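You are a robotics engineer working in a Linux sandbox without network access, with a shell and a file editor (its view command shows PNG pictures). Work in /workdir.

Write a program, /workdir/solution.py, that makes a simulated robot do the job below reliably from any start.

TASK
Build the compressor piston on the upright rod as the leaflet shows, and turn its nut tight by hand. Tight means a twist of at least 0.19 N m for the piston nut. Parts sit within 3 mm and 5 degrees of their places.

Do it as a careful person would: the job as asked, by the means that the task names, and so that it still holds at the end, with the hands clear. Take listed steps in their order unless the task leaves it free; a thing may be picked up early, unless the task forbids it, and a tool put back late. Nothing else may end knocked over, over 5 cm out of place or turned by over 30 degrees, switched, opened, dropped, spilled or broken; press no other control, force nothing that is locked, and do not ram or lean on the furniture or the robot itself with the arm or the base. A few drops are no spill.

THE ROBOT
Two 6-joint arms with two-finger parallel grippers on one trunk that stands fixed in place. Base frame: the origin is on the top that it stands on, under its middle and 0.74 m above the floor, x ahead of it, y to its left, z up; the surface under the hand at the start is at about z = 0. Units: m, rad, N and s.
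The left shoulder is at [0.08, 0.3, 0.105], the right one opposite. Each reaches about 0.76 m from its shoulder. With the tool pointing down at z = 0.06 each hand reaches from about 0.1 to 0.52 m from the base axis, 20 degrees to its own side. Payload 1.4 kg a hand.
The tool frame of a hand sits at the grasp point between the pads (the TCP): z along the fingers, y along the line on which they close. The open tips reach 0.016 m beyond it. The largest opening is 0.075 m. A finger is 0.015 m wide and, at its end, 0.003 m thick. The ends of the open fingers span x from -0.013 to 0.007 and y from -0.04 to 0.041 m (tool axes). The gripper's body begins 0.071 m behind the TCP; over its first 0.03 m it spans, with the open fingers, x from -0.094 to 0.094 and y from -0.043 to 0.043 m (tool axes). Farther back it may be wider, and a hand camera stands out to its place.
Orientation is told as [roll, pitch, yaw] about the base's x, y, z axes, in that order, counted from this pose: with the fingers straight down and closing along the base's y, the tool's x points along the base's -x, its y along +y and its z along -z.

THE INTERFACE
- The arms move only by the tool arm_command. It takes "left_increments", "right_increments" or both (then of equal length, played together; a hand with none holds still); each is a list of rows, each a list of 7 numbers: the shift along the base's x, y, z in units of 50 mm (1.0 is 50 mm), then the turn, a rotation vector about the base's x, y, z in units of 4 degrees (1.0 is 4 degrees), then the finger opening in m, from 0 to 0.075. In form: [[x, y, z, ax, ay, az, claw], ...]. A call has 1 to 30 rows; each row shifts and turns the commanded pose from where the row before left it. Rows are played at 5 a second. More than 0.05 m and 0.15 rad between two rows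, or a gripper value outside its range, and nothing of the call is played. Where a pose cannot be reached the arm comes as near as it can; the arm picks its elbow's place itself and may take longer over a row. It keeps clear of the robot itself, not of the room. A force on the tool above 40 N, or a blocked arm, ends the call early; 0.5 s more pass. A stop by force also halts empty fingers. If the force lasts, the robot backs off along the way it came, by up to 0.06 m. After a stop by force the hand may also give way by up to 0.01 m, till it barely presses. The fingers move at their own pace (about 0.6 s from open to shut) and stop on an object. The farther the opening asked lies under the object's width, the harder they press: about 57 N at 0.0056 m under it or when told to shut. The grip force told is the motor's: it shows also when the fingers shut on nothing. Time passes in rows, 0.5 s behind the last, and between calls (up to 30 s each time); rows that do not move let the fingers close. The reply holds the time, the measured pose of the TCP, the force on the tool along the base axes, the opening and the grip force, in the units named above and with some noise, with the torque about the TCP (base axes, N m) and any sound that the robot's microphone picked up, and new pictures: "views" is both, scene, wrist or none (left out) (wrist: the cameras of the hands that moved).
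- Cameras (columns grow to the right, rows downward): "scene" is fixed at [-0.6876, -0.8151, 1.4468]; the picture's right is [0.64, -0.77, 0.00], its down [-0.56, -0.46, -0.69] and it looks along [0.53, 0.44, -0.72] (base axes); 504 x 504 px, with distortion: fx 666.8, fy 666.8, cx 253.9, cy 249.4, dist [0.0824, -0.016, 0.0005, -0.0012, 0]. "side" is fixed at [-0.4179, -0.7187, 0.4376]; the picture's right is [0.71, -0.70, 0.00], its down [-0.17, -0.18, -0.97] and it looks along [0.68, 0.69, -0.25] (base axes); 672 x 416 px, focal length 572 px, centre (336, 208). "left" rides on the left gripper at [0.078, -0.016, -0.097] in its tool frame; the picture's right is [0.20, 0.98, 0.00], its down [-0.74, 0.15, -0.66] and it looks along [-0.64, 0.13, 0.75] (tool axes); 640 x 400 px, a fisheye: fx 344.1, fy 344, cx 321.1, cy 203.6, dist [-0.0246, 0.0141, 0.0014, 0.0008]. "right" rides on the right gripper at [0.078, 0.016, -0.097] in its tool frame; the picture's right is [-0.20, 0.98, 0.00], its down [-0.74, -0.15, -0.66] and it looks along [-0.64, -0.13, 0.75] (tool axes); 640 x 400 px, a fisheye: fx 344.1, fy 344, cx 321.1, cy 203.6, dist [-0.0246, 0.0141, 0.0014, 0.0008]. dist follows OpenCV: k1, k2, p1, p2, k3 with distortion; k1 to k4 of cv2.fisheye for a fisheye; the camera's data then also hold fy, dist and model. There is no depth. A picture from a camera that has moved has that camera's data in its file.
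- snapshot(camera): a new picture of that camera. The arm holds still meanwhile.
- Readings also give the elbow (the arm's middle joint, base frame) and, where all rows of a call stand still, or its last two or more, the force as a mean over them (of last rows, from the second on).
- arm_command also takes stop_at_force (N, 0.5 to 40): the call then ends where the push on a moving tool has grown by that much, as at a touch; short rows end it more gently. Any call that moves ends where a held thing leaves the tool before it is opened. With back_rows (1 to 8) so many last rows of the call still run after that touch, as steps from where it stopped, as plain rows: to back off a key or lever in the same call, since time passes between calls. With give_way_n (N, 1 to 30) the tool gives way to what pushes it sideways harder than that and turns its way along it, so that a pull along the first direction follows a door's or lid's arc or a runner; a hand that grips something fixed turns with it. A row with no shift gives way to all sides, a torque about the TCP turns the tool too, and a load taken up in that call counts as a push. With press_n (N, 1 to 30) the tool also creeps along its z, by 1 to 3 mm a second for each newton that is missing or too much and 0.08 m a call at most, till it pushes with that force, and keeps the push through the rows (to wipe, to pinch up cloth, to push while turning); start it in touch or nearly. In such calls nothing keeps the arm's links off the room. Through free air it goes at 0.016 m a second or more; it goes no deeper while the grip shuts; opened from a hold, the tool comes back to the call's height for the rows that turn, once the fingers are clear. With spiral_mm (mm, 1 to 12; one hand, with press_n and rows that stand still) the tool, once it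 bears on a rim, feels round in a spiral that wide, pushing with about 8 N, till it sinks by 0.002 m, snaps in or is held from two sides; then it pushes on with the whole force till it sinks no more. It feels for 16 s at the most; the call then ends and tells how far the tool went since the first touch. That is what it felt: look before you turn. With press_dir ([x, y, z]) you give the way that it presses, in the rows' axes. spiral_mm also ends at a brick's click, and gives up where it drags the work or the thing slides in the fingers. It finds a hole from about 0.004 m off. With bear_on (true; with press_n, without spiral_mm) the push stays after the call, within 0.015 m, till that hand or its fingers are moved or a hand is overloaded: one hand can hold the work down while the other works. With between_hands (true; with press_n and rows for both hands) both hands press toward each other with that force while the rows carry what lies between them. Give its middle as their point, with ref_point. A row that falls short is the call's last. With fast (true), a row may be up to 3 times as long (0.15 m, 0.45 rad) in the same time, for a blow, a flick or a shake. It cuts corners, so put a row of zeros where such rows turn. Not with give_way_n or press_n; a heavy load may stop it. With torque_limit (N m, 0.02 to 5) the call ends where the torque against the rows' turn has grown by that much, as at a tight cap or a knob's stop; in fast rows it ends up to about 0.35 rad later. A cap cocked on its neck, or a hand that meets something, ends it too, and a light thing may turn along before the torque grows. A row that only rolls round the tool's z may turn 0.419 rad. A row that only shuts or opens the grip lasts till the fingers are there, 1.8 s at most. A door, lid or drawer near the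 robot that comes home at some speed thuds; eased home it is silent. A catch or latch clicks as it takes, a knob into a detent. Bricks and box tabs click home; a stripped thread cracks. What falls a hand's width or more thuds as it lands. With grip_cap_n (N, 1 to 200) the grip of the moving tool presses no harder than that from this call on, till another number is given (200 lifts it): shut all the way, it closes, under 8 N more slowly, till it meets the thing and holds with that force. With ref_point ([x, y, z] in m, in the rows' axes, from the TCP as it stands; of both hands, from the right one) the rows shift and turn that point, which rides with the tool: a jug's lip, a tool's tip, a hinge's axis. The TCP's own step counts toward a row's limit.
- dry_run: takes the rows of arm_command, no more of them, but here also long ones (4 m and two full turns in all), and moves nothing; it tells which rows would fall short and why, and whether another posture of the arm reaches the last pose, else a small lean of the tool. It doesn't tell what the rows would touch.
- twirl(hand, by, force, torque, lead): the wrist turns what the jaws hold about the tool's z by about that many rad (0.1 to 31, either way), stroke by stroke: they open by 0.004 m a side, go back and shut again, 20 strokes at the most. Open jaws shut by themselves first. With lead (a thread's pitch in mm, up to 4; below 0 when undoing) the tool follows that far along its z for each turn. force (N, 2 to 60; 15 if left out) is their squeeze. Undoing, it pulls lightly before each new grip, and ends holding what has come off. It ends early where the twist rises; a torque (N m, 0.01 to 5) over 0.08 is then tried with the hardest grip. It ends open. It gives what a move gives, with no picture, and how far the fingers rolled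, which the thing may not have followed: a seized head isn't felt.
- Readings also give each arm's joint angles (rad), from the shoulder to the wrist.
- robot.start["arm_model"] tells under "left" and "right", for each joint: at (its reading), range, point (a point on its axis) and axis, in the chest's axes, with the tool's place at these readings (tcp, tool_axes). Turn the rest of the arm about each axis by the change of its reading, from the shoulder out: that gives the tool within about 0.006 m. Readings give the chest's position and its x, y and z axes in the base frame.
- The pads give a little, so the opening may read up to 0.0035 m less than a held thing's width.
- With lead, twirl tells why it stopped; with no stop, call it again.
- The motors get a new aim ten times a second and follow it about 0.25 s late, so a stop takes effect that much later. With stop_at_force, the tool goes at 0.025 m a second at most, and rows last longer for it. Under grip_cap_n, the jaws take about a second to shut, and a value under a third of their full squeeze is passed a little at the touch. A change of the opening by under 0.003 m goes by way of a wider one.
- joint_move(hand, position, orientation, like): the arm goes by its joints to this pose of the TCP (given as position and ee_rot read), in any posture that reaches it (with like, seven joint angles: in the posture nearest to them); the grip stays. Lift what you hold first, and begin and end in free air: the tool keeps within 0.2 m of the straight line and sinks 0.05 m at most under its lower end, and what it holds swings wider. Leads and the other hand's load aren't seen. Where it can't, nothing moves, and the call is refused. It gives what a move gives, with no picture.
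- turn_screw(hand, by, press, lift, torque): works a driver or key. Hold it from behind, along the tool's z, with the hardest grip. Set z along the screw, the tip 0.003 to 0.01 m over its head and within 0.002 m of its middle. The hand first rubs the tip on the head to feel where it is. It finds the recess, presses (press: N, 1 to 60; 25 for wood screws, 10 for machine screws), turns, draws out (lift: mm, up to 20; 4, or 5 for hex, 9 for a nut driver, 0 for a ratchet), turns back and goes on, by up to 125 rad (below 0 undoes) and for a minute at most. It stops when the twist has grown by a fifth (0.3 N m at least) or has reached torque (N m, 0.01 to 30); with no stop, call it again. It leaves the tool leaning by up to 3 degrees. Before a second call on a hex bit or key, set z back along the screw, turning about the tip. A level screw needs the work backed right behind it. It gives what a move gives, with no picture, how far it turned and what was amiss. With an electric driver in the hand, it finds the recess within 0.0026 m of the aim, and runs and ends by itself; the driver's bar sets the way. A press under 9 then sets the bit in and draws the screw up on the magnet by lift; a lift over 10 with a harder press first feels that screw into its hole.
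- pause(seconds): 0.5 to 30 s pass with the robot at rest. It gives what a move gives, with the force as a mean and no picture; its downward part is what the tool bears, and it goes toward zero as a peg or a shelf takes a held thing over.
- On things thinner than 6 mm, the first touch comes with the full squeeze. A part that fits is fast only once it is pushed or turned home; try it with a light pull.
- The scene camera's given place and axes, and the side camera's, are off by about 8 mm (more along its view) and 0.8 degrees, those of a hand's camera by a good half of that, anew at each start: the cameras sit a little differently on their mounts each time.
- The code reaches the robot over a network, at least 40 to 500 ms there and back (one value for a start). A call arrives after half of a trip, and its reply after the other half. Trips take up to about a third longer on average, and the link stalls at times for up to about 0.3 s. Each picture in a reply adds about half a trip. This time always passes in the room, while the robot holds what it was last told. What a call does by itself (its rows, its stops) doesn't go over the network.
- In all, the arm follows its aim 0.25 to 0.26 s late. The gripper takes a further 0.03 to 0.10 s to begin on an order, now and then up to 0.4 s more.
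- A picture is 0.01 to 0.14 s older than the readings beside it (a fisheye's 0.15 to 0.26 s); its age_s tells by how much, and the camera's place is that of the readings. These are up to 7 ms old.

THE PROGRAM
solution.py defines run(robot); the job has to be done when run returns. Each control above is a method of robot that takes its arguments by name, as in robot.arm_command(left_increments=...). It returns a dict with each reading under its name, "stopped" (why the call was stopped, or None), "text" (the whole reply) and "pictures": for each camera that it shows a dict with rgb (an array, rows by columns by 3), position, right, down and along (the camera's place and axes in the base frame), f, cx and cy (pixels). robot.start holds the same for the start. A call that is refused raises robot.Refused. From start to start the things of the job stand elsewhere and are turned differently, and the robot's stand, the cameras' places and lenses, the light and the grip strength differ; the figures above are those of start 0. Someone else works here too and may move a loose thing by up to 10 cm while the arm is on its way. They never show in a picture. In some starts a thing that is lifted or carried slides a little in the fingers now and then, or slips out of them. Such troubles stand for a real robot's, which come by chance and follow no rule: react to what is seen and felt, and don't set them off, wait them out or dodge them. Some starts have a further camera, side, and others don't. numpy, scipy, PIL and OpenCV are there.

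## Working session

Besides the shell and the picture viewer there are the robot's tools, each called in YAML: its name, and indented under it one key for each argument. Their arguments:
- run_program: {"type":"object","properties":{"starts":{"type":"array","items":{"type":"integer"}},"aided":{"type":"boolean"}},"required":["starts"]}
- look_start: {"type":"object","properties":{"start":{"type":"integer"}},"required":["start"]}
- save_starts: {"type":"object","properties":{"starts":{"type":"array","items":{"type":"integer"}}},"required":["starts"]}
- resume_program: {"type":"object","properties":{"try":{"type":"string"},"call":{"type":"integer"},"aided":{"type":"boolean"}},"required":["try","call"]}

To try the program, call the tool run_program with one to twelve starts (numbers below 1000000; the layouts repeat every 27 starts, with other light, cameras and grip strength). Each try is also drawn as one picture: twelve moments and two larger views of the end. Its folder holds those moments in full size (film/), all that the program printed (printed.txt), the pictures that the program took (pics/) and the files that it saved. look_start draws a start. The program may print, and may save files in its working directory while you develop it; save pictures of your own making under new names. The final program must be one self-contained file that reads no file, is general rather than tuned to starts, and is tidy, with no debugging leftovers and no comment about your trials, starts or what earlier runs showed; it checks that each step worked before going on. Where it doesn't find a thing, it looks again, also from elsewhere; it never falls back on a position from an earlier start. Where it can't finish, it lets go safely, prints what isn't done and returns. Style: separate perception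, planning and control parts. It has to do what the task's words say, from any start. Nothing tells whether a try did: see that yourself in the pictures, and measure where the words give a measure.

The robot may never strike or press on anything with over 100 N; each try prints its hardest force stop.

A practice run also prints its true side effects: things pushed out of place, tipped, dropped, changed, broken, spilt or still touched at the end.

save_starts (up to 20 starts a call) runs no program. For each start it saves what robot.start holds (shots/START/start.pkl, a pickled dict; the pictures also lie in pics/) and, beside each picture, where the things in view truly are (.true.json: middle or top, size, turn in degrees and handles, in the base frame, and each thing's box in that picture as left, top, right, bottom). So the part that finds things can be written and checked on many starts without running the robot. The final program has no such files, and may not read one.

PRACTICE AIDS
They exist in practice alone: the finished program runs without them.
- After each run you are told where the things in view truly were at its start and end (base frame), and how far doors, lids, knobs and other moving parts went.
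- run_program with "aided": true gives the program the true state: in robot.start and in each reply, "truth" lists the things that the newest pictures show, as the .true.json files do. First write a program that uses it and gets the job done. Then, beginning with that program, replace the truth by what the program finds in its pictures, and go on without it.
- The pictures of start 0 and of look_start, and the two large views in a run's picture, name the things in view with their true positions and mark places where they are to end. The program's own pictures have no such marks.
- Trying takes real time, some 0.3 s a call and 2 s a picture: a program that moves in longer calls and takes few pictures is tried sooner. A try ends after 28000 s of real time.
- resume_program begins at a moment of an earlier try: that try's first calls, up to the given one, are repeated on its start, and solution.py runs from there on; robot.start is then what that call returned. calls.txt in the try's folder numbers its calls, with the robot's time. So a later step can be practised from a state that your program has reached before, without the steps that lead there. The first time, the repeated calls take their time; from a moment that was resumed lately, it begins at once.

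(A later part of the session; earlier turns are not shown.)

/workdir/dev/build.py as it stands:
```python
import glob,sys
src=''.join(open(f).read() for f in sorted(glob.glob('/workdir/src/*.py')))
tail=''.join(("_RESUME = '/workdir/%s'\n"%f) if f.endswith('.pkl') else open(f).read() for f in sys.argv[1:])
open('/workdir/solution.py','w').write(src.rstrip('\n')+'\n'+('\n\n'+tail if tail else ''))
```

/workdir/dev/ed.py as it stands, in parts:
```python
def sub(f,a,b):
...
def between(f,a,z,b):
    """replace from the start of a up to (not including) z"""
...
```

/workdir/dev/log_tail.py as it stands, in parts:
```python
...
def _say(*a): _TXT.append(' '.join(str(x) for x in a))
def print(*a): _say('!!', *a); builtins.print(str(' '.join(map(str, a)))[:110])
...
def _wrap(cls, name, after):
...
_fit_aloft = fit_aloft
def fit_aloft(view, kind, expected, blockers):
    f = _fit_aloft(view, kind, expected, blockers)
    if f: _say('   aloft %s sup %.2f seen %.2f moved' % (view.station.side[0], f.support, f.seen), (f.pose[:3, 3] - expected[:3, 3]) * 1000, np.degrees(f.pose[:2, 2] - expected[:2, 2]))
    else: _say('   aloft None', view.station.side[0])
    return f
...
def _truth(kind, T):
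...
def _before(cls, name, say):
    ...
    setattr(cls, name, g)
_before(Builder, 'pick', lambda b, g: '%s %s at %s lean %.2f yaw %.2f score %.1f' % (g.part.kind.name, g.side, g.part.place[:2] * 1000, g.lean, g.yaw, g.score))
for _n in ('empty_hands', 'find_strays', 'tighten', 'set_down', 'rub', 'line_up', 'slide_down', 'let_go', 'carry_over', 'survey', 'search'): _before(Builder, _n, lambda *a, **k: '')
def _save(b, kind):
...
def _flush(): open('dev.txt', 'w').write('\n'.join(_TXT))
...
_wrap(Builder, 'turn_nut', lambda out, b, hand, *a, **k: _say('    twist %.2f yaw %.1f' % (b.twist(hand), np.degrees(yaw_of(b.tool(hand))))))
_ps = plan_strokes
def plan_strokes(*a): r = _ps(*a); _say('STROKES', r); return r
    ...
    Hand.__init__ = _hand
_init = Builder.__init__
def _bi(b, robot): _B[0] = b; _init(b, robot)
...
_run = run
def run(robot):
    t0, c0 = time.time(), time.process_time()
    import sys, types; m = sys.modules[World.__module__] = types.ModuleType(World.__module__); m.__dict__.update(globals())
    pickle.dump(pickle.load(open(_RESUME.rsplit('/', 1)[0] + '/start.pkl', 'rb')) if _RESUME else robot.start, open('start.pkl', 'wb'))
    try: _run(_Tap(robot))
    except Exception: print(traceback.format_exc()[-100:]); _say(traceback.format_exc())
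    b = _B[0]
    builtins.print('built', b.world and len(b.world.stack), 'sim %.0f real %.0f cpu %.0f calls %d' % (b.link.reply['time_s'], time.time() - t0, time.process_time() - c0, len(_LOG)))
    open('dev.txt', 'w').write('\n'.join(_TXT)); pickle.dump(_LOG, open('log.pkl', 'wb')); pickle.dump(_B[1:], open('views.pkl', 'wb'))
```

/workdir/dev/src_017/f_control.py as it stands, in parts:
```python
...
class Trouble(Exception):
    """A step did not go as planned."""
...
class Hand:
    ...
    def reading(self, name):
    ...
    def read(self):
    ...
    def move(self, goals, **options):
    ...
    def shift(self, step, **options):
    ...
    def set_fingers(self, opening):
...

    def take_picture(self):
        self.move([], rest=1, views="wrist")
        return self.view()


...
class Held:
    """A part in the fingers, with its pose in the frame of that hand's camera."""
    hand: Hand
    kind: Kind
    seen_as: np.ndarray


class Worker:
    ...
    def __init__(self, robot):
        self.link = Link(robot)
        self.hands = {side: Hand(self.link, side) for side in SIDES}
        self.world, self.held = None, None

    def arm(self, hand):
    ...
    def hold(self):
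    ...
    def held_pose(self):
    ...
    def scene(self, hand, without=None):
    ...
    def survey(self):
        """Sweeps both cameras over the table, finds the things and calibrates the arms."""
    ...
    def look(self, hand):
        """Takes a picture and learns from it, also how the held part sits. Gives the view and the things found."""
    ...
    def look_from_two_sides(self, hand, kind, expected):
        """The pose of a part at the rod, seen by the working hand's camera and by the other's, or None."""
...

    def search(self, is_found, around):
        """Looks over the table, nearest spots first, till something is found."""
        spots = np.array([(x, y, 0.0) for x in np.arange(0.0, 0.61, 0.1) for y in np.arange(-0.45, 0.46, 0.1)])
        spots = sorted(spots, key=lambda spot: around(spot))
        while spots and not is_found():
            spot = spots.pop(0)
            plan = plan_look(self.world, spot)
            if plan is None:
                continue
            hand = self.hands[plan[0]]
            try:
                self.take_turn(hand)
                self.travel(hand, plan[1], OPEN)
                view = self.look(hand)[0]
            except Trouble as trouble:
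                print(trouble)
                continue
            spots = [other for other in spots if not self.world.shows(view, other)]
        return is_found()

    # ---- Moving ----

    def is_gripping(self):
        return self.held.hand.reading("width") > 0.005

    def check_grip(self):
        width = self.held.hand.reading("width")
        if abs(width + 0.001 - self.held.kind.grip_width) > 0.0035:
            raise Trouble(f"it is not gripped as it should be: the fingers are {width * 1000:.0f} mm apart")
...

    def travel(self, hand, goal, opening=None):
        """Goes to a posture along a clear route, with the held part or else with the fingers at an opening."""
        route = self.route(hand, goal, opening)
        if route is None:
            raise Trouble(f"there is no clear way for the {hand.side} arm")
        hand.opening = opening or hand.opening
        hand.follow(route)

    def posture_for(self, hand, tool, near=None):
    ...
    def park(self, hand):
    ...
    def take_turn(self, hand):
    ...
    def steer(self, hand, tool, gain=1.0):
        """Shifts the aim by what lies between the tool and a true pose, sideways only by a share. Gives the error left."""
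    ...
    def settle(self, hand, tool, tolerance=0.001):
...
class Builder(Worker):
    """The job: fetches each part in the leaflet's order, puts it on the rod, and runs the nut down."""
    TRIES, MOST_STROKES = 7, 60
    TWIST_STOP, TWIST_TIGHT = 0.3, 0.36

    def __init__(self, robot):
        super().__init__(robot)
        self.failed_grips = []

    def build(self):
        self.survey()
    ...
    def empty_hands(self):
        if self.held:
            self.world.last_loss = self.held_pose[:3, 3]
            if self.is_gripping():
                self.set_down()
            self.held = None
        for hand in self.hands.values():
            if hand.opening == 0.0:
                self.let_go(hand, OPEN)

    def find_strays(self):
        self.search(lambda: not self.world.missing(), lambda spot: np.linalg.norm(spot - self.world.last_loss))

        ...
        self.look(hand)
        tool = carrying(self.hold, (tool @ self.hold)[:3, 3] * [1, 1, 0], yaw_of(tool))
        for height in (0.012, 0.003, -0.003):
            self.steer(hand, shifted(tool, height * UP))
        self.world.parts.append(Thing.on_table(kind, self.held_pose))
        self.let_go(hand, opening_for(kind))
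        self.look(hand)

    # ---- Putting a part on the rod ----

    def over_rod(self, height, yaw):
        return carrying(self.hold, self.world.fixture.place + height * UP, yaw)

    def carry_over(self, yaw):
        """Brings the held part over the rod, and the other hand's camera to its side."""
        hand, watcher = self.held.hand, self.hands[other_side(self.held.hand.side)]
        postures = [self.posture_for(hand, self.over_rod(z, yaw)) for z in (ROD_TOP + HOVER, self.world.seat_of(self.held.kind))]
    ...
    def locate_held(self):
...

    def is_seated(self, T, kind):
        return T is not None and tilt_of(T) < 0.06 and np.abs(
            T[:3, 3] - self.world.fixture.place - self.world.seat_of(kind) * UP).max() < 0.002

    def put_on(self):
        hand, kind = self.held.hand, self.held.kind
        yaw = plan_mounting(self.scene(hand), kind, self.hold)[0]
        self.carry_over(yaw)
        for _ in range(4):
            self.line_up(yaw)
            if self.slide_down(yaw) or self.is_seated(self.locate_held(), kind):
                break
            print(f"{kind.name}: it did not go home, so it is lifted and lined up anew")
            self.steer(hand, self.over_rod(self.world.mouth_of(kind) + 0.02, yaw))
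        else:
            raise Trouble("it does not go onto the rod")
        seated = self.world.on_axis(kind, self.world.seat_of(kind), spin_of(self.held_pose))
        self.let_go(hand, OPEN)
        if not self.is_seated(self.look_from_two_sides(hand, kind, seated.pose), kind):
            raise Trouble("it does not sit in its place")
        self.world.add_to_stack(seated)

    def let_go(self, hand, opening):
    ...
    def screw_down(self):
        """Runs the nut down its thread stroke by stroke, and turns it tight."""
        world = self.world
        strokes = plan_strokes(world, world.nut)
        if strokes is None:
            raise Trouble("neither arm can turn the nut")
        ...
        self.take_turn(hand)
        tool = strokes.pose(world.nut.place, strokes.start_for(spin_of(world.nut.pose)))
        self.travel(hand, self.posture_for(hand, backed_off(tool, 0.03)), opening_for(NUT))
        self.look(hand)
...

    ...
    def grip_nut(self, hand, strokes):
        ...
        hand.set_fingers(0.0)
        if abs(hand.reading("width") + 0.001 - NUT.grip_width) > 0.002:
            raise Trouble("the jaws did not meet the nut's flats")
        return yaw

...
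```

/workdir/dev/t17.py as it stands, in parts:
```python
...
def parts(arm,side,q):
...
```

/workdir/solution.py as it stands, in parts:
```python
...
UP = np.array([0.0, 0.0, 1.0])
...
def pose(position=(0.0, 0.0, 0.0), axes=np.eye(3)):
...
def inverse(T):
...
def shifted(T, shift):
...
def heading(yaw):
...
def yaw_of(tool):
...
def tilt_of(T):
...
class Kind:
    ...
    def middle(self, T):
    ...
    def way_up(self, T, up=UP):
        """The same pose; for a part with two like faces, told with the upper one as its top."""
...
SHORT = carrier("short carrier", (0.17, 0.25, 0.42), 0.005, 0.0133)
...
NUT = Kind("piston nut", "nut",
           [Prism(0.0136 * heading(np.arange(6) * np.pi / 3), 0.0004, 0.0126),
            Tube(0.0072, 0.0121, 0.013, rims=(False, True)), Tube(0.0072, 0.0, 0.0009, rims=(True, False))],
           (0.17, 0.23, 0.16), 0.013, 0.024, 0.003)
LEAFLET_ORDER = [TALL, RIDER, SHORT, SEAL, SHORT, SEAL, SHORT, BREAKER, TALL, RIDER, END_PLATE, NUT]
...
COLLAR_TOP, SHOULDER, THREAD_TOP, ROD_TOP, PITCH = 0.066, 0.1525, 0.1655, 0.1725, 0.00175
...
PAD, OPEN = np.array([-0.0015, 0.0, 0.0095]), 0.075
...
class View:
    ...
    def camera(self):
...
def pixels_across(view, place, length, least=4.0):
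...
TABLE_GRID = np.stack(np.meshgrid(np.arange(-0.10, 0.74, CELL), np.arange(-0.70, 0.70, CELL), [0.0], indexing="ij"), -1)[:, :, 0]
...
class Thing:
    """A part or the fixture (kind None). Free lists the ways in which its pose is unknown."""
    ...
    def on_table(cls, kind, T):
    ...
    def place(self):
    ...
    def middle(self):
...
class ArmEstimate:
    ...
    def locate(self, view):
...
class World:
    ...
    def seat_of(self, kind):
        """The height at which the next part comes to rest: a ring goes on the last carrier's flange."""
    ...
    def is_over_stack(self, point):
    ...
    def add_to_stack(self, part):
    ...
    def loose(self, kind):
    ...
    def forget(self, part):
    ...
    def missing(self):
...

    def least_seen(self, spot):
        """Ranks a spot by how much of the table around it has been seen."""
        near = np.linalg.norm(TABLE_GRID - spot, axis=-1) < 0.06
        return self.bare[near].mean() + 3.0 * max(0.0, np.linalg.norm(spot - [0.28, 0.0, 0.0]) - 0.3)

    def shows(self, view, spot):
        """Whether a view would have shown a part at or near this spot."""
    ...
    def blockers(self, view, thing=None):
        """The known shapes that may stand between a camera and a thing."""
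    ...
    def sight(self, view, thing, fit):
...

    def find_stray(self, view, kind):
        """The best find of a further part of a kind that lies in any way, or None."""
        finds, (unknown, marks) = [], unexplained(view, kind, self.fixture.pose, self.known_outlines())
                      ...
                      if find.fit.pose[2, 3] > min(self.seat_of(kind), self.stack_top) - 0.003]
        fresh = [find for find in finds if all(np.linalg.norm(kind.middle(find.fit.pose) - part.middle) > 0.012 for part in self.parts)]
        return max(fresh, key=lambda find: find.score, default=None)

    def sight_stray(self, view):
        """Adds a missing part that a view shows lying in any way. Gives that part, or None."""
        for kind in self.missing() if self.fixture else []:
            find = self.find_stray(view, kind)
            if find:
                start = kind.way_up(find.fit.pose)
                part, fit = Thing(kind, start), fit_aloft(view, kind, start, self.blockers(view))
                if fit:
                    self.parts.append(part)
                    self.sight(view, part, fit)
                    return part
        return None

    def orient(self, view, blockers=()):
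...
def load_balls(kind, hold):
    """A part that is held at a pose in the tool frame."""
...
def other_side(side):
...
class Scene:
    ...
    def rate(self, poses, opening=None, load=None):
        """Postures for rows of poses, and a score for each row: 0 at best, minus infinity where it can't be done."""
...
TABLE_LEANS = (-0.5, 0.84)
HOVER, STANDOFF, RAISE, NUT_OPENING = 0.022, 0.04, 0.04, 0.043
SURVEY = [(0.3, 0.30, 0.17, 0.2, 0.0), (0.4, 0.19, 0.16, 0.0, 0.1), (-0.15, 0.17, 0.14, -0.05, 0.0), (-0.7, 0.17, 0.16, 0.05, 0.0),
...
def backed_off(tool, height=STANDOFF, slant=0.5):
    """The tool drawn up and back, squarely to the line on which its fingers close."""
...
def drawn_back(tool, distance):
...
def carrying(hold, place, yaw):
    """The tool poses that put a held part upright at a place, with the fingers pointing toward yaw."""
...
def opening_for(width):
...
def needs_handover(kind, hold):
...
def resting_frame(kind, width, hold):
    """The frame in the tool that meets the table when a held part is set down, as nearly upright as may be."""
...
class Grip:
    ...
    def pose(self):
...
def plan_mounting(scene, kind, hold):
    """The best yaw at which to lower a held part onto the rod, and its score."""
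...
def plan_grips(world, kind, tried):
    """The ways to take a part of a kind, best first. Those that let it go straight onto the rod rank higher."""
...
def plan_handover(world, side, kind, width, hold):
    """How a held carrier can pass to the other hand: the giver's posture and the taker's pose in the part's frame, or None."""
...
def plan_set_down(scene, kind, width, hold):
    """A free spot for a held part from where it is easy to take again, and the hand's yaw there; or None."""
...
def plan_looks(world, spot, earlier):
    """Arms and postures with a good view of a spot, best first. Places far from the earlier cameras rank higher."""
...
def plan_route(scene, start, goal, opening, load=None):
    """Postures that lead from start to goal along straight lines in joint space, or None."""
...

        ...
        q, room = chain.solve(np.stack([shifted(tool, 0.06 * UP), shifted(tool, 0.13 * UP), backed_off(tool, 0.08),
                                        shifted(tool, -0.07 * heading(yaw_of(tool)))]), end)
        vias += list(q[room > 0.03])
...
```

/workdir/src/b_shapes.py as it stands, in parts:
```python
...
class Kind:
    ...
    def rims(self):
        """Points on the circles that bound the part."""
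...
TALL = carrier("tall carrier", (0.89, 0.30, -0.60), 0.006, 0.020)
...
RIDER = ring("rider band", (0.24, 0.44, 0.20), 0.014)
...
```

```bash
cd /workdir; export OMP_NUM_THREADS=1; PYTHONPATH=dev:$PYTHONPATH python - <<'E'
from ed import *
sub('c','''def fit_aloft(view, kind, expected, blockers):
    """The fit of a part in the fingers or on the rod, which may have slid or swivelled from its expected pose."""
    spread, reach = [0.003] * 3 + [0.1] * 3, pixels_across(view, expected[:3, 3], 0.002)
''','''def fit_aloft(view, kind, expected, blockers, doubt=0.002):
    """The fit of a part in the fingers or on the rod, which may have slid or swivelled from its expected pose."""
    spread, reach = [1.5 * doubt] * 3 + [0.1] * 3, pixels_across(view, expected[:3, 3], doubt)
''')
sub('d','''        near = np.linalg.norm(TABLE_GRID - spot, axis=-1) < 0.06
''','''        near = np.linalg.norm((TABLE_GRID - spot)[..., :2], axis=-1) < 0.06
''')
sub('d','''    def least_seen(self, spot):''','''    def search_spots(self):
        spots = [np.array([x, y, 0.0]) for x in np.arange(-0.04, 0.6, 0.1) for y in np.arange(-0.65, 0.66, 0.1)]
        return spots + ([self.fixture.place + (self.stack_top + 0.02) * UP] if self.fixture else [])

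    def from_last_loss(self, spot):
        return np.linalg.norm(spot - self.last_loss)

    def least_seen(self, spot):''')
sub('d','''        fresh = [find for find in finds if all(np.linalg.norm(kind.middle(find.fit.pose) - part.middle) > 0.012 for part in self.parts)]
        return max(fresh, key=lambda find: find.score, default=None)

    def sight_stray(self, view):
        """Adds a missing part that a view shows lying in any way. Gives that part, or None."""
        for kind in self.missing() if self.fixture else []:
            find = self.find_stray(view, kind)
            if find:
                start = kind.way_up(find.fit.pose)
                part, fit = Thing(kind, start), fit_aloft(view, kind, start, self.blockers(view))
                if fit:
                    self.parts.append(part)
                    self.sight(view, part, fit)
                    return part
        return None
''','''        return sorted(finds, key=lambda find: -find.score)

    def sight_stray(self, view, refuted):
        """Adds a missing part that a view shows lying in any way, unless it was twice refuted there. Gives it, or None."""
        for kind in self.missing() if self.fixture else []:
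            for find in self.find_strays(view, kind):
                part = Thing(kind, kind.way_up(find.fit.pose))
                rivals = [other for other in 2 * self.parts + refuted if np.linalg.norm(other.middle - part.middle) < 0.012]
                fit = len(rivals) < 2 and fit_aloft(view, kind, part.pose, self.blockers(view))
                if fit:
                    self.parts.append(part)
                    self.sight(view, part, fit)
                    return part
        return None
''')
sub('d','''    def find_stray(self, view, kind):
        """The best find of a further part of a kind that lies in any way, or None."""''','''    def find_strays(self, view, kind):
        """The finds of a further part of a kind that lies in any way, best first."""''')
sub('e','''shifted(tool, -0.07 * heading(yaw_of(tool)))]), end)''','''shifted(tool, -0.07 * heading(yaw_of(tool))), drawn_back(tool, 0.07)]), end)''')
sub('f','''    """A part in the fingers, with its pose in the frame of that hand's camera."""
    hand: Hand
    kind: Kind
''','''    """A part in the fingers: the width at which they hold it, and its pose in the frame of that hand's camera."""
    hand: Hand
    kind: Kind
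    width: float
''')
sub('f','''        self.world, self.held = None, None
''','''        self.world, self.held, self.eyes = None, None, []
''')
between('f','    def search(self','    # ---- Moving ----','''    def look_at(self, spot):
        """Looks at a spot from a new place, with either hand. Gives the view, or None, and the things found."""
        for side, posture in plan_looks(self.world, spot, self.eyes):
            hand = self.hands[side]
            try:
                self.take_turn(hand)
                self.travel(hand, posture, OPEN)
                view, found = self.look(hand)
            except Trouble:
                continue
            self.eyes.append(view.camera[:3, 3])
            return view, found
        return None, []

    def search(self, is_found, rank):
        """Looks at spot after spot till something is found. A part that lies oddly has to show in a second view."""
        spots, stray, refuted = sorted(self.world.search_spots(), key=rank), None, []
        while stray or (spots and not is_found()):
            view, found = self.look_at(stray.middle if stray else spots.pop(0))
            if stray and stray not in found:
                self.world.forget(stray)
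                refuted.append(stray)
            stray = view and len(refuted) < 12 and self.world.sight_stray(view, refuted)
            spots = [spot for spot in spots if not (view and self.world.shows(view, spot))]
        if is_found():
            self.eyes = []
        return bool(is_found())

''')
between('f','    def is_gripping(self)','    def travel(','''    def take_hold(self, hand, kind, width, T):
        """Notes that a hand has shut on a part at this pose."""
        tool = self.tool(hand)
        self.held = Held(hand, kind, width, inverse(tool @ self.arm(hand).mount) @ kind.way_up(T, -tool[:3, 2]))

    def check_grip(self):
        self.held.hand.check_width(self.held.width)

    def route(self, hand, goal, opening):
        if opening is None:
            return plan_route(self.scene(hand), hand.joints, goal, self.held.width, load_balls(self.held.kind, self.hold))
        return plan_route(self.scene(hand), hand.joints, goal, opening)

''')
sub('f','''    def take_picture(self):''','''    def check_width(self, width, tolerance=0.0035):
        if abs(self.reading("width") + 0.001 - width) > tolerance:
            raise Trouble(f"it is not gripped as it should be: the fingers are {self.reading('width') * 1000:.0f} mm apart")

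    def take_picture(self):''')
between('f','    TRIES, MOST_STROKES = 7, 60','    # ---- Putting a part on the rod','''    TRIES, MOST_STROKES = 10, 60
    TWIST_STOP, TWIST_TIGHT = 0.3, 0.36

    def __init__(self, robot):
        super().__init__(robot)
        self.tried_grips = []

    def build(self):
        self.survey()
        self.search(lambda: self.world.fixture and not self.world.missing(), self.world.least_seen)
        if not self.search(lambda: self.world.fixture, self.world.least_seen):
            raise Trouble("the rod was not found")
        self.assemble()

    def assemble(self):
        for kind in self.world.needed:
            self.install(kind)

    def install(self, kind):
        """Mounts the next part, with new tries after a trouble."""
        world = self.world
        for attempt in range(self.TRIES):
            try:
                if attempt:
                    self.empty_hands()
                    self.search(lambda: not world.missing(), world.from_last_loss)
                if any(self.search(lambda: world.loose(kind), world.least_seen) for _ in range(2)):
                    return self.mount(kind)
            except Trouble as trouble:
                print(f"{kind.name}: {trouble}")
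            else:
                raise Trouble(f"the {kind.name} was not found")
        raise Trouble(f"the {kind.name} could not be mounted")

    def mount(self, kind):
        seated = [part for part in self.world.loose(kind) if self.world.is_seated(kind, part.pose)]
        if seated:
            self.world.add_to_stack(seated[0])
        else:
            self.fetch(kind)
            self.put_on()
        if kind is NUT:
            self.screw_down()

    def empty_hands(self):
        if self.held:
            self.world.last_loss = self.held_pose[:3, 3]
            if self.held.hand.reading("width") > 0.005:
                self.set_down()
            self.held = None
        for hand in self.hands.values():
            if hand.opening == 0.0:
                self.let_go(hand, OPEN)

    def withdraw(self):
        """Lets go safely and takes both hands clear of the work."""
        for step in (self.empty_hands, *[lambda hand=hand: self.park(hand) for hand in self.hands.values()]):
            try:
                step()
            except Trouble as trouble:
                print(trouble)

    # ---- Taking a part ----

    def fetch(self, kind):
        """Ends holding a part of this kind in a way that lets it go onto the rod."""
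        grips = plan_grips(self.world, kind, self.tried_grips)
        if not grips:
            raise Trouble("there is no way to take it")
        lay_flat = grips[0].part.lies_flat
        self.tried_grips.append(grips[0])
        self.pick(grips[0])
        if needs_handover(kind, self.hold):
            self.hand_over()
        elif not lay_flat:
            raise Trouble("it has to be laid flat first")
        if plan_mounting(self.scene(self.held.hand), kind, self.hold)[1] == -np.inf:
            raise Trouble("it has to be taken in another way")

    def pick(self, grip):
        hand, part = self.hands[grip.side], grip.part
        self.take_turn(hand)
        self.travel(hand, self.posture_for(hand, backed_off(grip.pose)), grip.opening)
        self.sight_part(hand, grip)
        self.steer(hand, backed_off(grip.pose, 0.012, 0.0))
        self.steer(hand, backed_off(grip.pose, 0.005, 0.0), 0.7)
        self.sight_part(hand, grip)
        self.settle(hand, grip.pose)
        hand.set_fingers(0.0)
        self.world.parts.remove(part)
        self.take_hold(hand, part.kind, grip.width, part.pose)
        self.check_grip()
        hand.shift(np.r_[RAISE * UP, 0, 0, 0], pace=0.4)
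        self.look(hand)
        self.check_grip()

    def sight_part(self, hand, grip):
        if grip.part not in self.look(hand)[1]:
            self.world.forget(grip.part)
            raise Trouble("it is no longer where it was")
        if self.scene(hand, grip.part).rate(grip.pose[None, None], grip.opening)[1][0] == -np.inf:
            raise Trouble("there is no room for the fingers after all")

    def hand_over(self):
        """Turns a carrier over by passing it to the other hand, which takes it by its hub."""
        giver, kind = self.held.hand, self.held.kind
        taker = self.hands[other_side(giver.side)]
        plan = plan_handover(self.world, giver.side, kind, self.held.width, self.hold)
        if plan is None:
            raise Trouble("it can't be turned over")
        posture, local = plan
        self.travel(giver, posture)
        self.look(giver)
        self.check_grip()
        self.travel(taker, self.posture_for(taker, drawn_back(self.held_pose @ local, 0.06)), opening_for(kind.grip_width))
        try:
            self.receive(taker, local)
        finally:
            empty = giver if self.held.hand is taker else taker
            empty.set_fingers(OPEN)
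            empty.move([drawn_back(empty.aim, 0.05)], pace=0.5)
        self.take_turn(taker)
        self.look(taker)
        self.check_grip()

    def receive(self, hand, local):
        """Steers a hand by its own camera onto the part that the other one holds out, and shuts it."""
        kind, offered = self.held.kind, self.held_pose
        for distance, doubt in ((0.03, 0.006), (0.012, 0.003), (0.0, 0.002)):
            fit = fit_aloft(self.arm(hand).locate(hand.take_picture()), kind, offered, (), doubt)
            if not fit or fit.support < 0.65:
                raise Trouble("the other hand does not see it")
            offered = fit.pose
            self.settle(hand, drawn_back(offered @ local, distance), 0.001 + 0.1 * distance)
        hand.set_fingers(0.0)
        hand.check_width(kind.grip_width)
        self.take_hold(hand, kind, kind.grip_width, offered)

    def set_down(self):
        """Puts the held part on a free spot of the table."""
        hand, kind, width = self.held.hand, self.held.kind, self.held.width
        if self.world.is_over_stack(kind.middle(self.held_pose)):
            hand.shift(np.r_[max(0.0, ROD_TOP + HOVER - self.held_pose[2, 3]) * UP, 0, 0, 0], pace=0.4)
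        self.take_turn(hand)
        plan = plan_set_down(self.scene(hand), kind, width, self.hold)
        if plan is None:
            raise Trouble("there is no free spot for it")
        spot, yaw = plan
        self.travel(hand, self.posture_for(hand, carrying(resting_frame(kind, width, self.hold), spot + RAISE * UP, yaw)))
        self.look(hand)
        resting = resting_frame(kind, width, self.hold)
        for height in (0.012, 0.003, -0.003):
            self.steer(hand, carrying(resting, spot + height * UP, yaw))
        self.world.parts.append(Thing.on_table(kind, self.tool(hand) @ resting))
        self.let_go(hand, opening_for(width))
        self.look(hand)

''')
sub('f','''    def is_seated(self, T, kind):
        return T is not None and tilt_of(T) < 0.06 and np.abs(
            T[:3, 3] - self.world.fixture.place - self.world.seat_of(kind) * UP).max() < 0.002

''','')
sub('f','self.is_seated(self.locate_held(), kind)','self.world.is_seated(kind, self.locate_held())')
sub('f','''        self.let_go(hand, OPEN)
        if not self.is_seated(self.look_from_two_sides(hand, kind, seated.pose), kind):
            raise''','''        self.let_go(hand, OPEN)
        if not self.world.is_seated(kind, self.look_from_two_sides(hand, kind, seated.pose)):
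            self.world.last_loss = seated.place
            raise''')
s=open('src/f_control.py').read().replace('opening_for(NUT)','NUT_OPENING'); open('src/f_control.py','w').write(s)
sub('f','''        self.look(hand)
        self.steer(hand, shifted(tool, 0.012 * UP))
        limit''','''        self.sight_nut(hand)
        self.steer(hand, shifted(tool, 0.012 * UP))
        limit''')
sub('f','''                self.look(hand)
            yaw = self.grip_nut''','''                self.sight_nut(hand)
            yaw = self.grip_nut''')
sub('f','''        self.let_go(hand, NUT_OPENING)

    def swing''','''        self.let_go(hand, NUT_OPENING)
        self.sight_nut(hand)
        if world.nut.place[2] > world.stack_top + 0.0015:
            raise Trouble("it does not sit on the end plate")

    def sight_nut(self, hand):
        self.look(hand)
        if not self.world.nut:
            raise Trouble("it is no longer on the rod")

    def swing''')
sub('f','''        if abs(hand.reading("width") + 0.001 - NUT.grip_width) > 0.002:
            raise Trouble("the jaws did not meet the nut's flats")
''','''        hand.check_width(NUT.grip_width, 0.002)
''')
between('f','def run(robot):',None,'''def run(robot):
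    builder = Builder(robot)
    try:
        builder.build()
    except Exception as trouble:
        left = builder.world.needed if builder.world else LEAFLET_ORDER
        print(f"Not done, as {trouble}. Still to be mounted or tightened: {', '.join(kind.name for kind in left)}")
    if builder.world:
        builder.withdraw()
''')
s=open('dev/log_tail.py').read()
s=s.replace("def fit_aloft(view, kind, expected, blockers):\n    f = _fit_aloft(view, kind, expected, blockers)","def fit_aloft(view, kind, expected, *a):\n    f = _fit_aloft(view, kind, expected, *a)")
s=s.replace("lean %.2f yaw %.2f score %.1f' % (g.part.kind.name, g.side, g.part.place[:2] * 1000, g.lean, g.yaw, g.score)","tilt %.0f w %.0f lean %.2f yaw %.2f score %.1f' % (g.part.kind.name, g.side, g.part.place * 1000, np.degrees(tilt_of(g.part.pose)), g.width * 1000, np.arctan2(-g.local[2, 0], -g.local[2, 2]), yaw_of(g.pose), g.score)")
s=s.replace("'find_strays', ","'hand_over', 'receive', ")
s=s.replace("_ps = plan_strokes","""_wrap(World, 'sight_stray', lambda p, w, *a: p and _say('STRAY', p.kind.name, p.middle * 1000, 'rel', (p.place - w.fixture.place) * 1000, 'tilt %.0f' % np.degrees(tilt_of(p.pose)), _truth(p.kind, p.pose)))
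_before(Worker, 'look_at', lambda b, spot: spot * 1000)
_build0 = Builder.build
def _guard(f):
    def g(*a):
        try: f(*a)
        except Exception: _say(traceback.format_exc()); raise
    return g
_ps = plan_strokes""")
s=s.replace("_init = Builder.__init__","Builder.build = _guard(Builder.build)\n_init = Builder.__init__")
open('dev/log_tail.py','w').write(s)
E
cat > dev/after8.py <<'E'
def _AFTER(b):
    w = b.world; part = min(w.loose(SHORT), key=lambda p: np.linalg.norm(p.place - [0.25, -0.18, 0])); w.forget(part); w.last_loss = w.fixture.place + [-0.01, -0.01, 0.195]
    for h in b.hands.values(): h.aim, h.opening = h.read, OPEN
    b.search(lambda: not w.missing(), w.from_last_loss)
    b.assemble = lambda: b.install(SHORT)
E
grep -n "INSTALL" runs/017_start8/dev.txt; python dev/build.py runs/017_start8/state_6.pkl dev/after8.py dev/log_tail.py; python -c "import solution"; python -m pyflakes solution.py 2>&1 | head
```

```text
3:INSTALL tall carrier after call 8
55:INSTALL rider band after call 43
92:INSTALL short carrier after call 65
140:INSTALL sealing ring after call 97
177:INSTALL short carrier after call 119
217:INSTALL sealing ring after call 144
258:INSTALL short carrier after call 170
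python3.13: No module named pyflakes
```

resume_program:
  try: "017_start8"
  call: 183
  aided: true

```text
start 8: the program ran to its end; ended at 463 s after 37 calls; force stops 0; side effects: none; picture: runs/018_start8/film.png
truly, at the start (base frame, m): tall carrier middle [0.475, 0.111, 0.01], turned -113.0 degrees; rider band middle [0.355, -0.212, 0.007], turned 77.0 degrees; short carrier middle [0.256, -0.184, 0.007], turned -150.0 degrees; sealing ring middle [0.282, 0.194, 0.004], turned -100.0 degrees; short carrier middle [0.441, 0.225, 0.007], turned -165.0 degrees; sealing ring middle [0.397, -0.316, 0.004], turned 165.0 degrees; short carrier middle [0.437, -0.216, 0.007], turned 86.0 degrees; breaker ring middle [0.218, 0.281, 0.004], turned 97.0 degrees; tall carrier middle [0.441, 0.001, 0.01], turned 149.0 degrees; rider band middle [0.243, 0.038, 0.007], turned 89.0 degrees; end plate middle [0.162, -0.007, 0.005], turned -55.0 degrees; piston nut middle [0.242, -0.049, 0.007], turned -150.0 degrees; leaflet middle [0.645, -0.02, 0.133], turned -95.0 degrees
truly, at the end (base frame, m): tall carrier middle [0.475, 0.111, 0.01], turned -113.0 degrees; rider band middle [0.336, -0.05, 0.079], turned 103.0 degrees; short carrier middle [0.335, -0.05, 0.12], turned -149.0 degrees; sealing ring middle [0.335, -0.049, 0.109], turned -123.0 degrees; short carrier middle [0.335, -0.05, 0.093], turned 154.0 degrees; sealing ring middle [0.336, -0.05, 0.095], turned -149.0 degrees; short carrier middle [0.335, -0.05, 0.106], turned 116.0 degrees; breaker ring middle [0.218, 0.281, 0.004], turned 97.0 degrees; tall carrier middle [0.335, -0.05, 0.076], turned 136.0 degrees; rider band middle [0.243, 0.038, 0.007], turned 89.0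 degrees; end plate middle [0.162, -0.007, 0.005], turned -55.0 degrees; piston nut middle [0.242, -0.049, 0.007], turned -150.0 degrees
built 7 sim 463 real 84 cpu 28 calls 38
```

```bash
cd /workdir; cut -c1-200 runs/018_start8/dev.txt
```

```text
SEARCH 
LOOK_AT [328.8 -53.8 132.6]
  #1 t372 r F[-1 -1  0] Tz-0.04 w74.7 lag[-2 -3  1  2 -4 -4]  
  #2 t373 r F[ 0 -1 -1] Tz-0.03 w74.7 lag[-2 -4  1  2 -4 -4] pic 
   view found 3 fix shift [ 0.4 -1.5  0.8]
LOOK_AT [360. -50.   0.]
  #3 t383 r F[0 1 0] Tz-0.01 w74.7 lag[ -2   0   5   3 -10  -3]  
  #4 t384 r F[1 0 0] Tz0.03 w74.7 lag[-2  0  4  2 -8 -4] pic 
   view found 4 fix shift [-0.2  0.3 -0.8]
LOOK_AT [260. -50.   0.]
  #5 t392 r F[ 0  1 -1] Tz0.00 w74.7 lag[ 0 -1  1  4 -2 10]  
  #6 t396 l F[-1  2  0] Tz0.01 w74.6 lag[-1  1  1 -1  0  0]  
  #7 t397 l F[-1  0  1] Tz0.01 w74.6 lag[-1  1  1 -2  2  0] pic 
   view found 5 fix shift [-0.   0.4  0.1] NEW short carrier [ 272.1 -150.3]
INSTALL short carrier after call 7
SEARCH 
PICK short carrier right at [ 272.1 -150.3    0. ] tilt 0 w 40 lean 0.38 yaw 0.81 score -0.3
  #8 t407 l F[1 0 2] Tz-0.02 w74.6 lag[ 1 -1 -2 -5  4 -3]  
  #9 t410 r F[2 0 0] Tz-0.03 w58.8 lag[-1 -2  2 -1  2 -7]  
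  #10 t411 r F[0 0 1] Tz0.00 w58.8 lag[-1 -2  2 -1  2 -7] pic 
   view found 5 fix shift [-0.  -0.4 -0. ]
  #11 t414 r F[-1  0  1] Tz0.01 w58.8 lag[ 0 -1  4  7 -5  0]  
  #12 t415 r F[-1 -1 -1] Tz0.00 w58.8 lag[-2 -1  2  5  0  5]  
  #13 t416 r F[1 0 0] Tz-0.02 w58.8 lag[-2 -1  2  5  0  5] pic 
   view found 5 fix shift [-0.3  0.6  0.4]
  #14 t419 r F[0 1 2] Tz-0.02 w58.8 lag[-1  0  3 11 -4  7]  
  #15 t420 r F[-1  0  0] Tz0.03 w58.8 lag[-2 -1  3  7 -2  5]  
  #16 t421 r F[0 0 1] Tz-0.02 w38.6 lag[-1 -1  3  6 -4  0]  
  #17 t423 r F[ 0  0 -2] Tz-0.03 w38.6 lag[-3 -3 -1 -1  5  1]  
  #18 t423 r F[ 0  0 -1] Tz-0.02 w38.6 lag[-3 -3 -2 -1  5  1] pic 
   aloft r sup 0.84 seen 0.80 moved [ 0.4  0.6 -0.2] [-0.6 -1.2]
   view found 4 fix shift [-0.2 -0.1 -0.1]
CARRY_OVER 
  #19 t428 r F[ 0  0 -1] Tz0.04 w38.6 lag[-2 -2  1  8 -1  4] part[ -1.7  -2.2 195.7] tilt[-0.1 -0.5]  
  #20 t432 l F[2 0 2] Tz0.00 w74.6 lag[ 1  0  0  2  3 -1]  
LINE_UP 
  #21 t433 r F[-1 -2 -3] Tz-0.01 w38.6 lag[-2 -3  1  2  1  5] part[ -0.2  -0.6 183.2] tilt[0.2 0.4]  
   aloft r sup 0.77 seen 0.79 moved [-1.  -1.1  1.2] [1.8 1.4]
   aloft l sup 0.88 seen 0.68 moved [ 1.1  1.7 -0.7] [-2.  -0.2]
   #22 TRI [ -0.2  -1.7 184.1] [0.6 1.4] moved [ 0.  -1.1  0.9] chi [11.4  1.9  9.6  4. ] TRUE [336.  -51.  183.4] tilt 2
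  #23 t438 r F[1 1 1] Tz-0.03 w38.6 lag[ 0 -3 -2 -8  4 -3] part[  1.6  -0.2 175.8] tilt[0.1 0.6]  
  #24 t439 r F[-1  0  0] Tz0.01 w38.6 lag[  0  -2  -2 -10   5  -3] part[  0.6   0.9 176.8] tilt[0.1 0.4]  
  #25 t440 r F[1 1 0] Tz-0.01 w38.6 lag[-1 -2 -1 -6  5 -4] part[ -0.3   0.  176.1] tilt[ 0.  -0.1]  
SLIDE_DOWN 
  #26 t441 r F[2 1 0] Tz-0.01 w38.6 lag[-1 -3 -1 -7  6 -4] part[ -0.7  -0.4 168.4] tilt[0.1 0. ]  
  #27 t442 r F[1 0 0] Tz0.01 w38.6 lag[-2 -2 -1 -7  7 -4] part[ -1.   -0.2 160.6] tilt[0.1 0. ]  
  #28 t443 r F[0 0 0] Tz-0.01 w38.6 lag[-1 -2 -1 -7  7 -4] part[ -0.8  -0.2 153. ] tilt[0.1 0. ]  
  #29 t444 r F[0 0 3] Tz0.00 w38.6 lag[-1 -3  5  0 -4 -5] part[ -0.7  -0.5 151.3] tilt[-0.5 -0.4]  
RUB 
  #30 t447 r F[ 0 -1 -1] Tz-0.01 w38.6 lag[-2 -3  1 -3 -1 -3] part[ -1.   -0.1 147.4] tilt[-0.3 -0.2]  
  #31 t448 r F[1 0 1] Tz-0.01 w38.6 lag[-1 -3 -1 -9  6 -4] part[ -0.3  -0.5 129.4] tilt[0.1 0.1]  
  #32 t449 r F[0 0 3] Tz0.01 w38.6 lag[-1 -3  1 -9  6 -5] part[ -0.2  -0.6 113.1] tilt[0.1 0.1]  
LET_GO 
  #33 t450 r F[0 0 0] Tz-0.01 w74.3 lag[-2 -3  1 -9  6 -4]  
  #34 t452 r F[ 0 -1 -1] Tz-0.02 w74.3 lag[-1 -1 -1 -5  0 -5]  
   aloft r sup 0.87 seen 0.91 moved [ 0.2 -0.5  0.7] [-2.1 -1.4]
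   aloft l sup 0.86 seen 0.94 moved [0.7 0.2 0. ] [-0.5  3.2]
   #35 TRI [ -0.1  -0.1 112.7] [-2.2  0.1] moved [-0.1 -0.1  0.1] chi [15.8  1.9  5.2  9.7] TRUE [335.  -50.   99.3] tilt 0
EMPTY_HANDS 
  #36 t459 l F[1 1 1] Tz-0.07 w74.6 lag[ 0  0  0  1 -3 -1]  
  #37 t463 r F[ 0  1 -1] Tz-0.02 w74.3 lag[-3 -1  2 -1 -1  1]  
```

View /workdir/runs/018_start8/film.png

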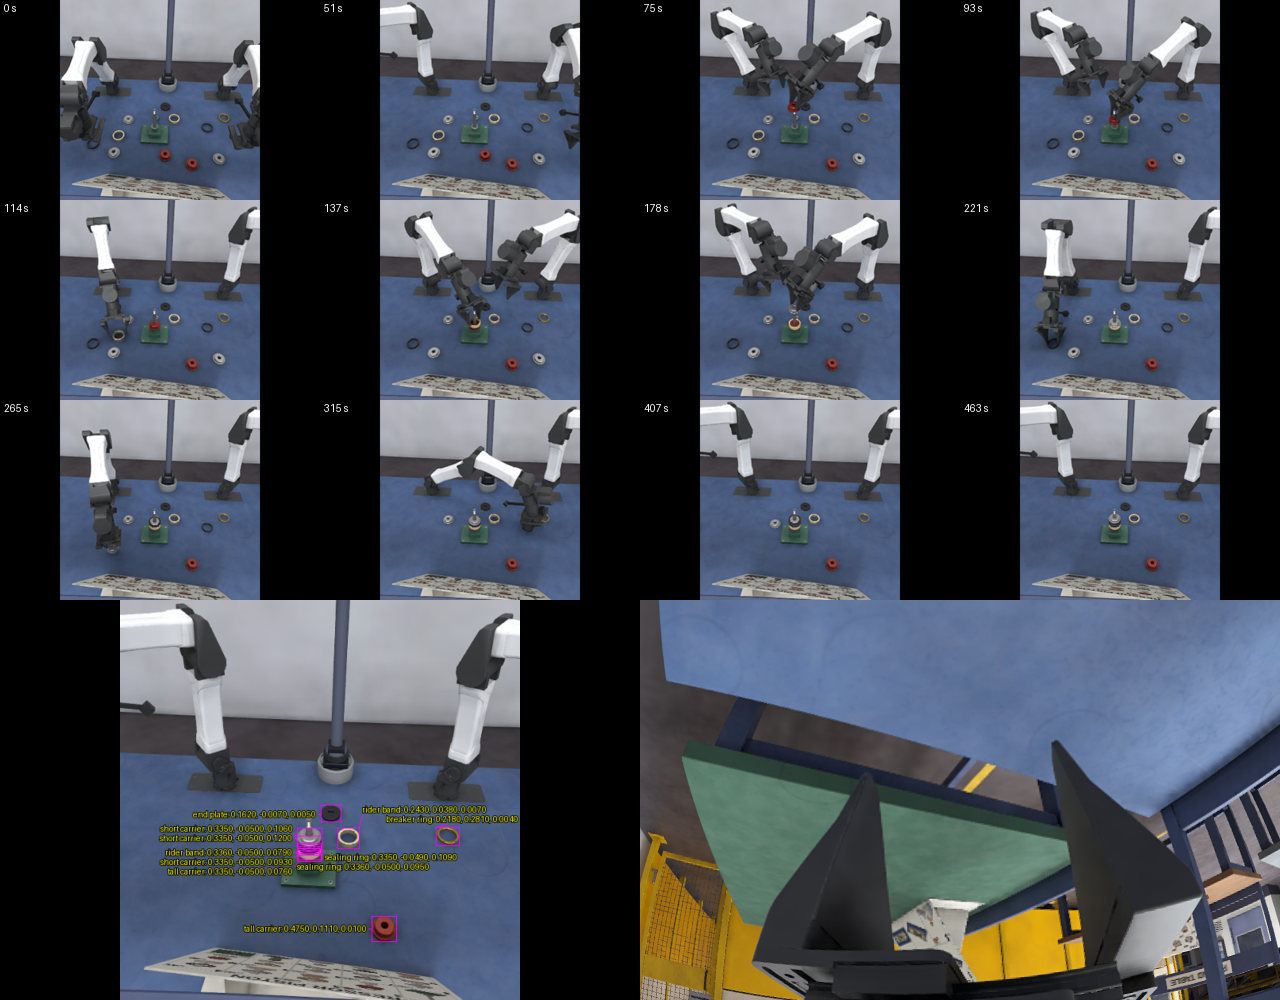

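```bash
cd /workdir; export OMP_NUM_THREADS=1; cat > dev/exp_flip.py <<'E'
def _lose(b):
    w = b.world; p = w.parts[-1]
    for q in list(w.parts):
        if np.linalg.norm(q.place - _SPOT[0]) < 0.04: w.forget(q)
    w.last_loss = _SPOT[0] + [0.04, -0.03, 0.1]; b.tried_grips = []
    for h in b.hands.values(): b.park(h)
_SPOT = [None]
_psd = plan_set_down
def plan_set_down(*a):
    r = _psd(*a); _SPOT[0] = r and r[0]; return r
def _flip(b, kind):
    _say('==== FLIP', kind.name)
    b.fetch(kind); H = kind.height
    V = replace(kind, grip_width=0.05, grip_height=H - 0.008, solids=[replace(s, low=H - s.high, high=H - s.low, rims=s.rims[::-1], mouths=s.mouths[::-1]) for s in kind.solids])
    b.held.kind = V; b.held.seen_as = b.held.seen_as @ kind.flip
    b.hand_over(); b.set_down(); _lose(b)
def _side(b, kind):
    _say('==== SIDE', kind.name)
    global LEANS, excess_lean
    keep, LEANS = LEANS, LEANS[-2:]
    try: b.pick(plan_grips(b.world, kind, [])[0])
    finally: LEANS = keep
    keep = excess_lean; calls = [0]
    def excess_lean(hold):
        calls[0] += 1
        return 0.0 if calls[0] % 2 else np.arctan2(-hold[0, 2], -hold[2, 2]) + 0.55
    try: b.set_down()
    finally: excess_lean = keep
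    _lose(b)
def _recover(b, kind):
    _say('==== RECOVER', kind.name)
    w = b.world; b.search(lambda: not w.missing(), w.from_last_loss)
    while any(not p.lies_flat for p in w.loose(kind)):
        try: b.fetch(kind)
        except Trouble as t: print(t)
        b.empty_hands(); b.search(lambda: not w.missing(), w.from_last_loss)
        if len(b.tried_grips) > 3: break
def _assemble(b):
    w = b.world
    for step in (lambda: _flip(b, TALL), lambda: b.search(lambda: not w.missing(), w.from_last_loss), lambda: b.install(TALL), lambda: b.install(RIDER),
                 lambda: _flip(b, SHORT), lambda: b.search(lambda: not w.missing(), w.from_last_loss), lambda: b.install(SHORT),
                 lambda: _side(b, NUT), lambda: _recover(b, NUT), lambda: _side(b, TALL), lambda: _recover(b, TALL)):
        try: step()
        except Trouble as t:
            print('EXP', t); b.empty_hands()
        _flush()
Builder.assemble = _assemble
E
python dev/build.py dev/log_tail.py dev/exp_flip.py; python -c "import solution"
```

```text
(no output)
```

run_program:
  starts: [6,9,13]
  aided: true

```text
start 6: the program ran to its end; ended at 568 s after 260 calls; force stops 0; side effects: none; picture: runs/019_start6/film.png
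truly, at the start (base frame, m): tall carrier middle [0.192, -0.009, 0.01], turned 136.0 degrees; rider band middle [0.476, -0.262, 0.007], turned -22.0 degrees; short carrier middle [0.295, -0.101, 0.007], turned 97.0 degrees; sealing ring middle [0.477, 0.017, 0.004], turned -16.0 degrees; short carrier middle [0.287, 0.172, 0.007], turned 113.0 degrees; sealing ring middle [0.169, -0.195, 0.004], turned -7.0 degrees; short carrier middle [0.212, -0.106, 0.007], turned 93.0 degrees; breaker ring middle [0.458, 0.177, 0.004], turned -23.0 degrees; tall carrier middle [0.436, -0.091, 0.01], turned -99.0 degrees; rider band middle [0.336, 0.088, 0.007], turned -175.0 degrees; end plate middle [0.192, 0.26, 0.005], turned -41.0 degrees; piston nut middle [0.408, -0.219, 0.007], turned 121.0 degrees; leaflet middle [0.669, 0.13, 0.133], turned -91.0 degrees
truly, at the end (base frame, m): tall carrier middle [0.335, 0.0, 0.076], turned 148.0 degrees; rider band middle [0.335, 0.001, 0.079], turned 22.0 degrees; short carrier middle [0.295, -0.101, 0.007], turned 97.0 degrees; sealing ring middle [0.477, 0.017, 0.004], turned -16.0 degrees; short carrier middle [0.287, 0.172, 0.007], turned 113.0 degrees; sealing ring middle [0.169, -0.195, 0.004], turned -7.0 degrees; short carrier middle [0.335, 0.0, 0.093], turned 115.0 degrees; breaker ring middle [0.458, 0.177, 0.004], turned -23.0 degrees; tall carrier middle [0.401, -0.152, 0.01], turned -104.0 degrees; rider band middle [0.336, 0.088, 0.007], turned -175.0 degrees; end plate middle [0.192, 0.26, 0.005], turned -41.0 degrees; piston nut middle [0.43, -0.257, 0.007], turned 127.0 degrees
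tall carrier: it has to be taken in another way
EXP there is no free spot for it
EXP there is no free spot for it
built 3 sim 568 real 681 cpu 205 calls 261

start 9: the program ran to its end; ended at 1953 s after 551 calls; force stops 0; side effects: none; picture: runs/019_start9/film.png
truly, at the start (base frame, m): tall carrier middle [0.244, 0.132, 0.01], turned -133.0 degrees; rider band middle [0.202, -0.274, 0.007], turned -130.0 degrees; short carrier middle [0.394, -0.131, 0.007], turned -150.0 degrees; sealing ring middle [0.487, 0.242, 0.004], turned -81.0 degrees; short carrier middle [0.479, 0.071, 0.007], turned 98.0 degrees; sealing ring middle [0.21, 0.014, 0.004], turned 49.0 degrees; short carrier middle [0.333, -0.262, 0.007], turned 71.0 degrees; breaker ring middle [0.395, 0.115, 0.004], turned 94.0 degrees; tall carrier middle [0.332, -0.355, 0.01], turned 81.0 degrees; rider band middle [0.478, -0.093, 0.007], turned -98.0 degrees; end plate middle [0.374, 0.267, 0.005], turned 172.0 degrees; piston nut middle [0.233, -0.079, 0.007], turned 23.0 degrees; leaflet middle [0.647, 0.004, 0.133], turned -92.0 degrees
truly, at the end (base frame, m): tall carrier middle [0.31, -0.129, 0.01], turned -166.0 degrees; rider band middle [0.336, 0.0, 0.079], turned -101.0 degrees; short carrier middle [0.394, -0.131, 0.007], turned -150.0 degrees; sealing ring middle [0.487, 0.242, 0.004], turned -81.0 degrees; short carrier middle [0.335, 0.0, 0.093], turned 79.0 degrees; sealing ring middle [0.21, 0.014, 0.004], turned 49.0 degrees; short carrier middle [0.413, -0.231, 0.007], turned 146.0 degrees; breaker ring middle [0.395, 0.115, 0.004], turned 94.0 degrees; tall carrier middle [0.335, 0.0, 0.076], turned 130.0 degrees; rider band middle [0.478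, -0.093, 0.007], turned -98.0 degrees; end plate middle [0.374, 0.267, 0.005], turned 172.0 degrees; piston nut middle [0.413, -0.372, 0.007], turned -11.0 degrees
tall carrier: it has to be taken in another way
EXP there is no free spot for it
EXP there is no free spot for it
built 3 sim 1953 real 2111 cpu 838 calls 552

start 13: the program ran to its end; ended at 591 s after 265 calls; force stops 0; side effects: none; picture: runs/019_start13/film.png
truly, at the start (base frame, m): tall carrier middle [0.35, 0.077, 0.01], turned -34.0 degrees; rider band middle [0.44, -0.15, 0.007], turned -174.0 degrees; short carrier middle [0.215, -0.169, 0.007], turned -117.0 degrees; sealing ring middle [0.293, 0.156, 0.004], turned 1.0 degrees; short carrier middle [0.185, 0.156, 0.007], turned -108.0 degrees; sealing ring middle [0.369, -0.26, 0.004], turned -93.0 degrees; short carrier middle [0.372, -0.369, 0.007], turned 171.0 degrees; breaker ring middle [0.522, -0.02, 0.004], turned -66.0 degrees; tall carrier middle [0.423, -0.012, 0.01], turned 61.0 degrees; rider band middle [0.463, 0.078, 0.007], turned -71.0 degrees; end plate middle [0.249, 0.057, 0.005], turned -76.0 degrees; piston nut middle [0.523, -0.191, 0.007], turned -21.0 degrees; leaflet middle [0.674, -0.026, 0.133], turned -90.0 degrees
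truly, at the end (base frame, m): tall carrier middle [0.335, -0.05, 0.076], turned -41.0 degrees; rider band middle [0.336, -0.049, 0.079], turned -153.0 degrees; short carrier middle [0.335, -0.05, 0.093], turned 48.0 degrees; sealing ring middle [0.293, 0.156, 0.004], turned 1.0 degrees; short carrier middle [0.185, 0.156, 0.007], turned -108.0 degrees; sealing ring middle [0.369, -0.26, 0.004], turned -93.0 degrees; short carrier middle [0.372, -0.369, 0.007], turned 171.0 degrees; breaker ring middle [0.522, -0.02, 0.004], turned -66.0 degrees; tall carrier middle [0.411, 0.237, 0.01], turned 114.0 degrees; rider band middle [0.463, 0.078, 0.007], turned -71.0 degrees; end plate middle [0.249, 0.057, 0.005], turned -76.0 degrees; piston nut middle [0.199, -0.021, 0.007], turned 64.0 degrees
tall carrier: it has to be taken in another way
EXP there is no free spot for it
EXP there is no free spot for it
built 3 sim 591 real 707 cpu 220 calls 266
```

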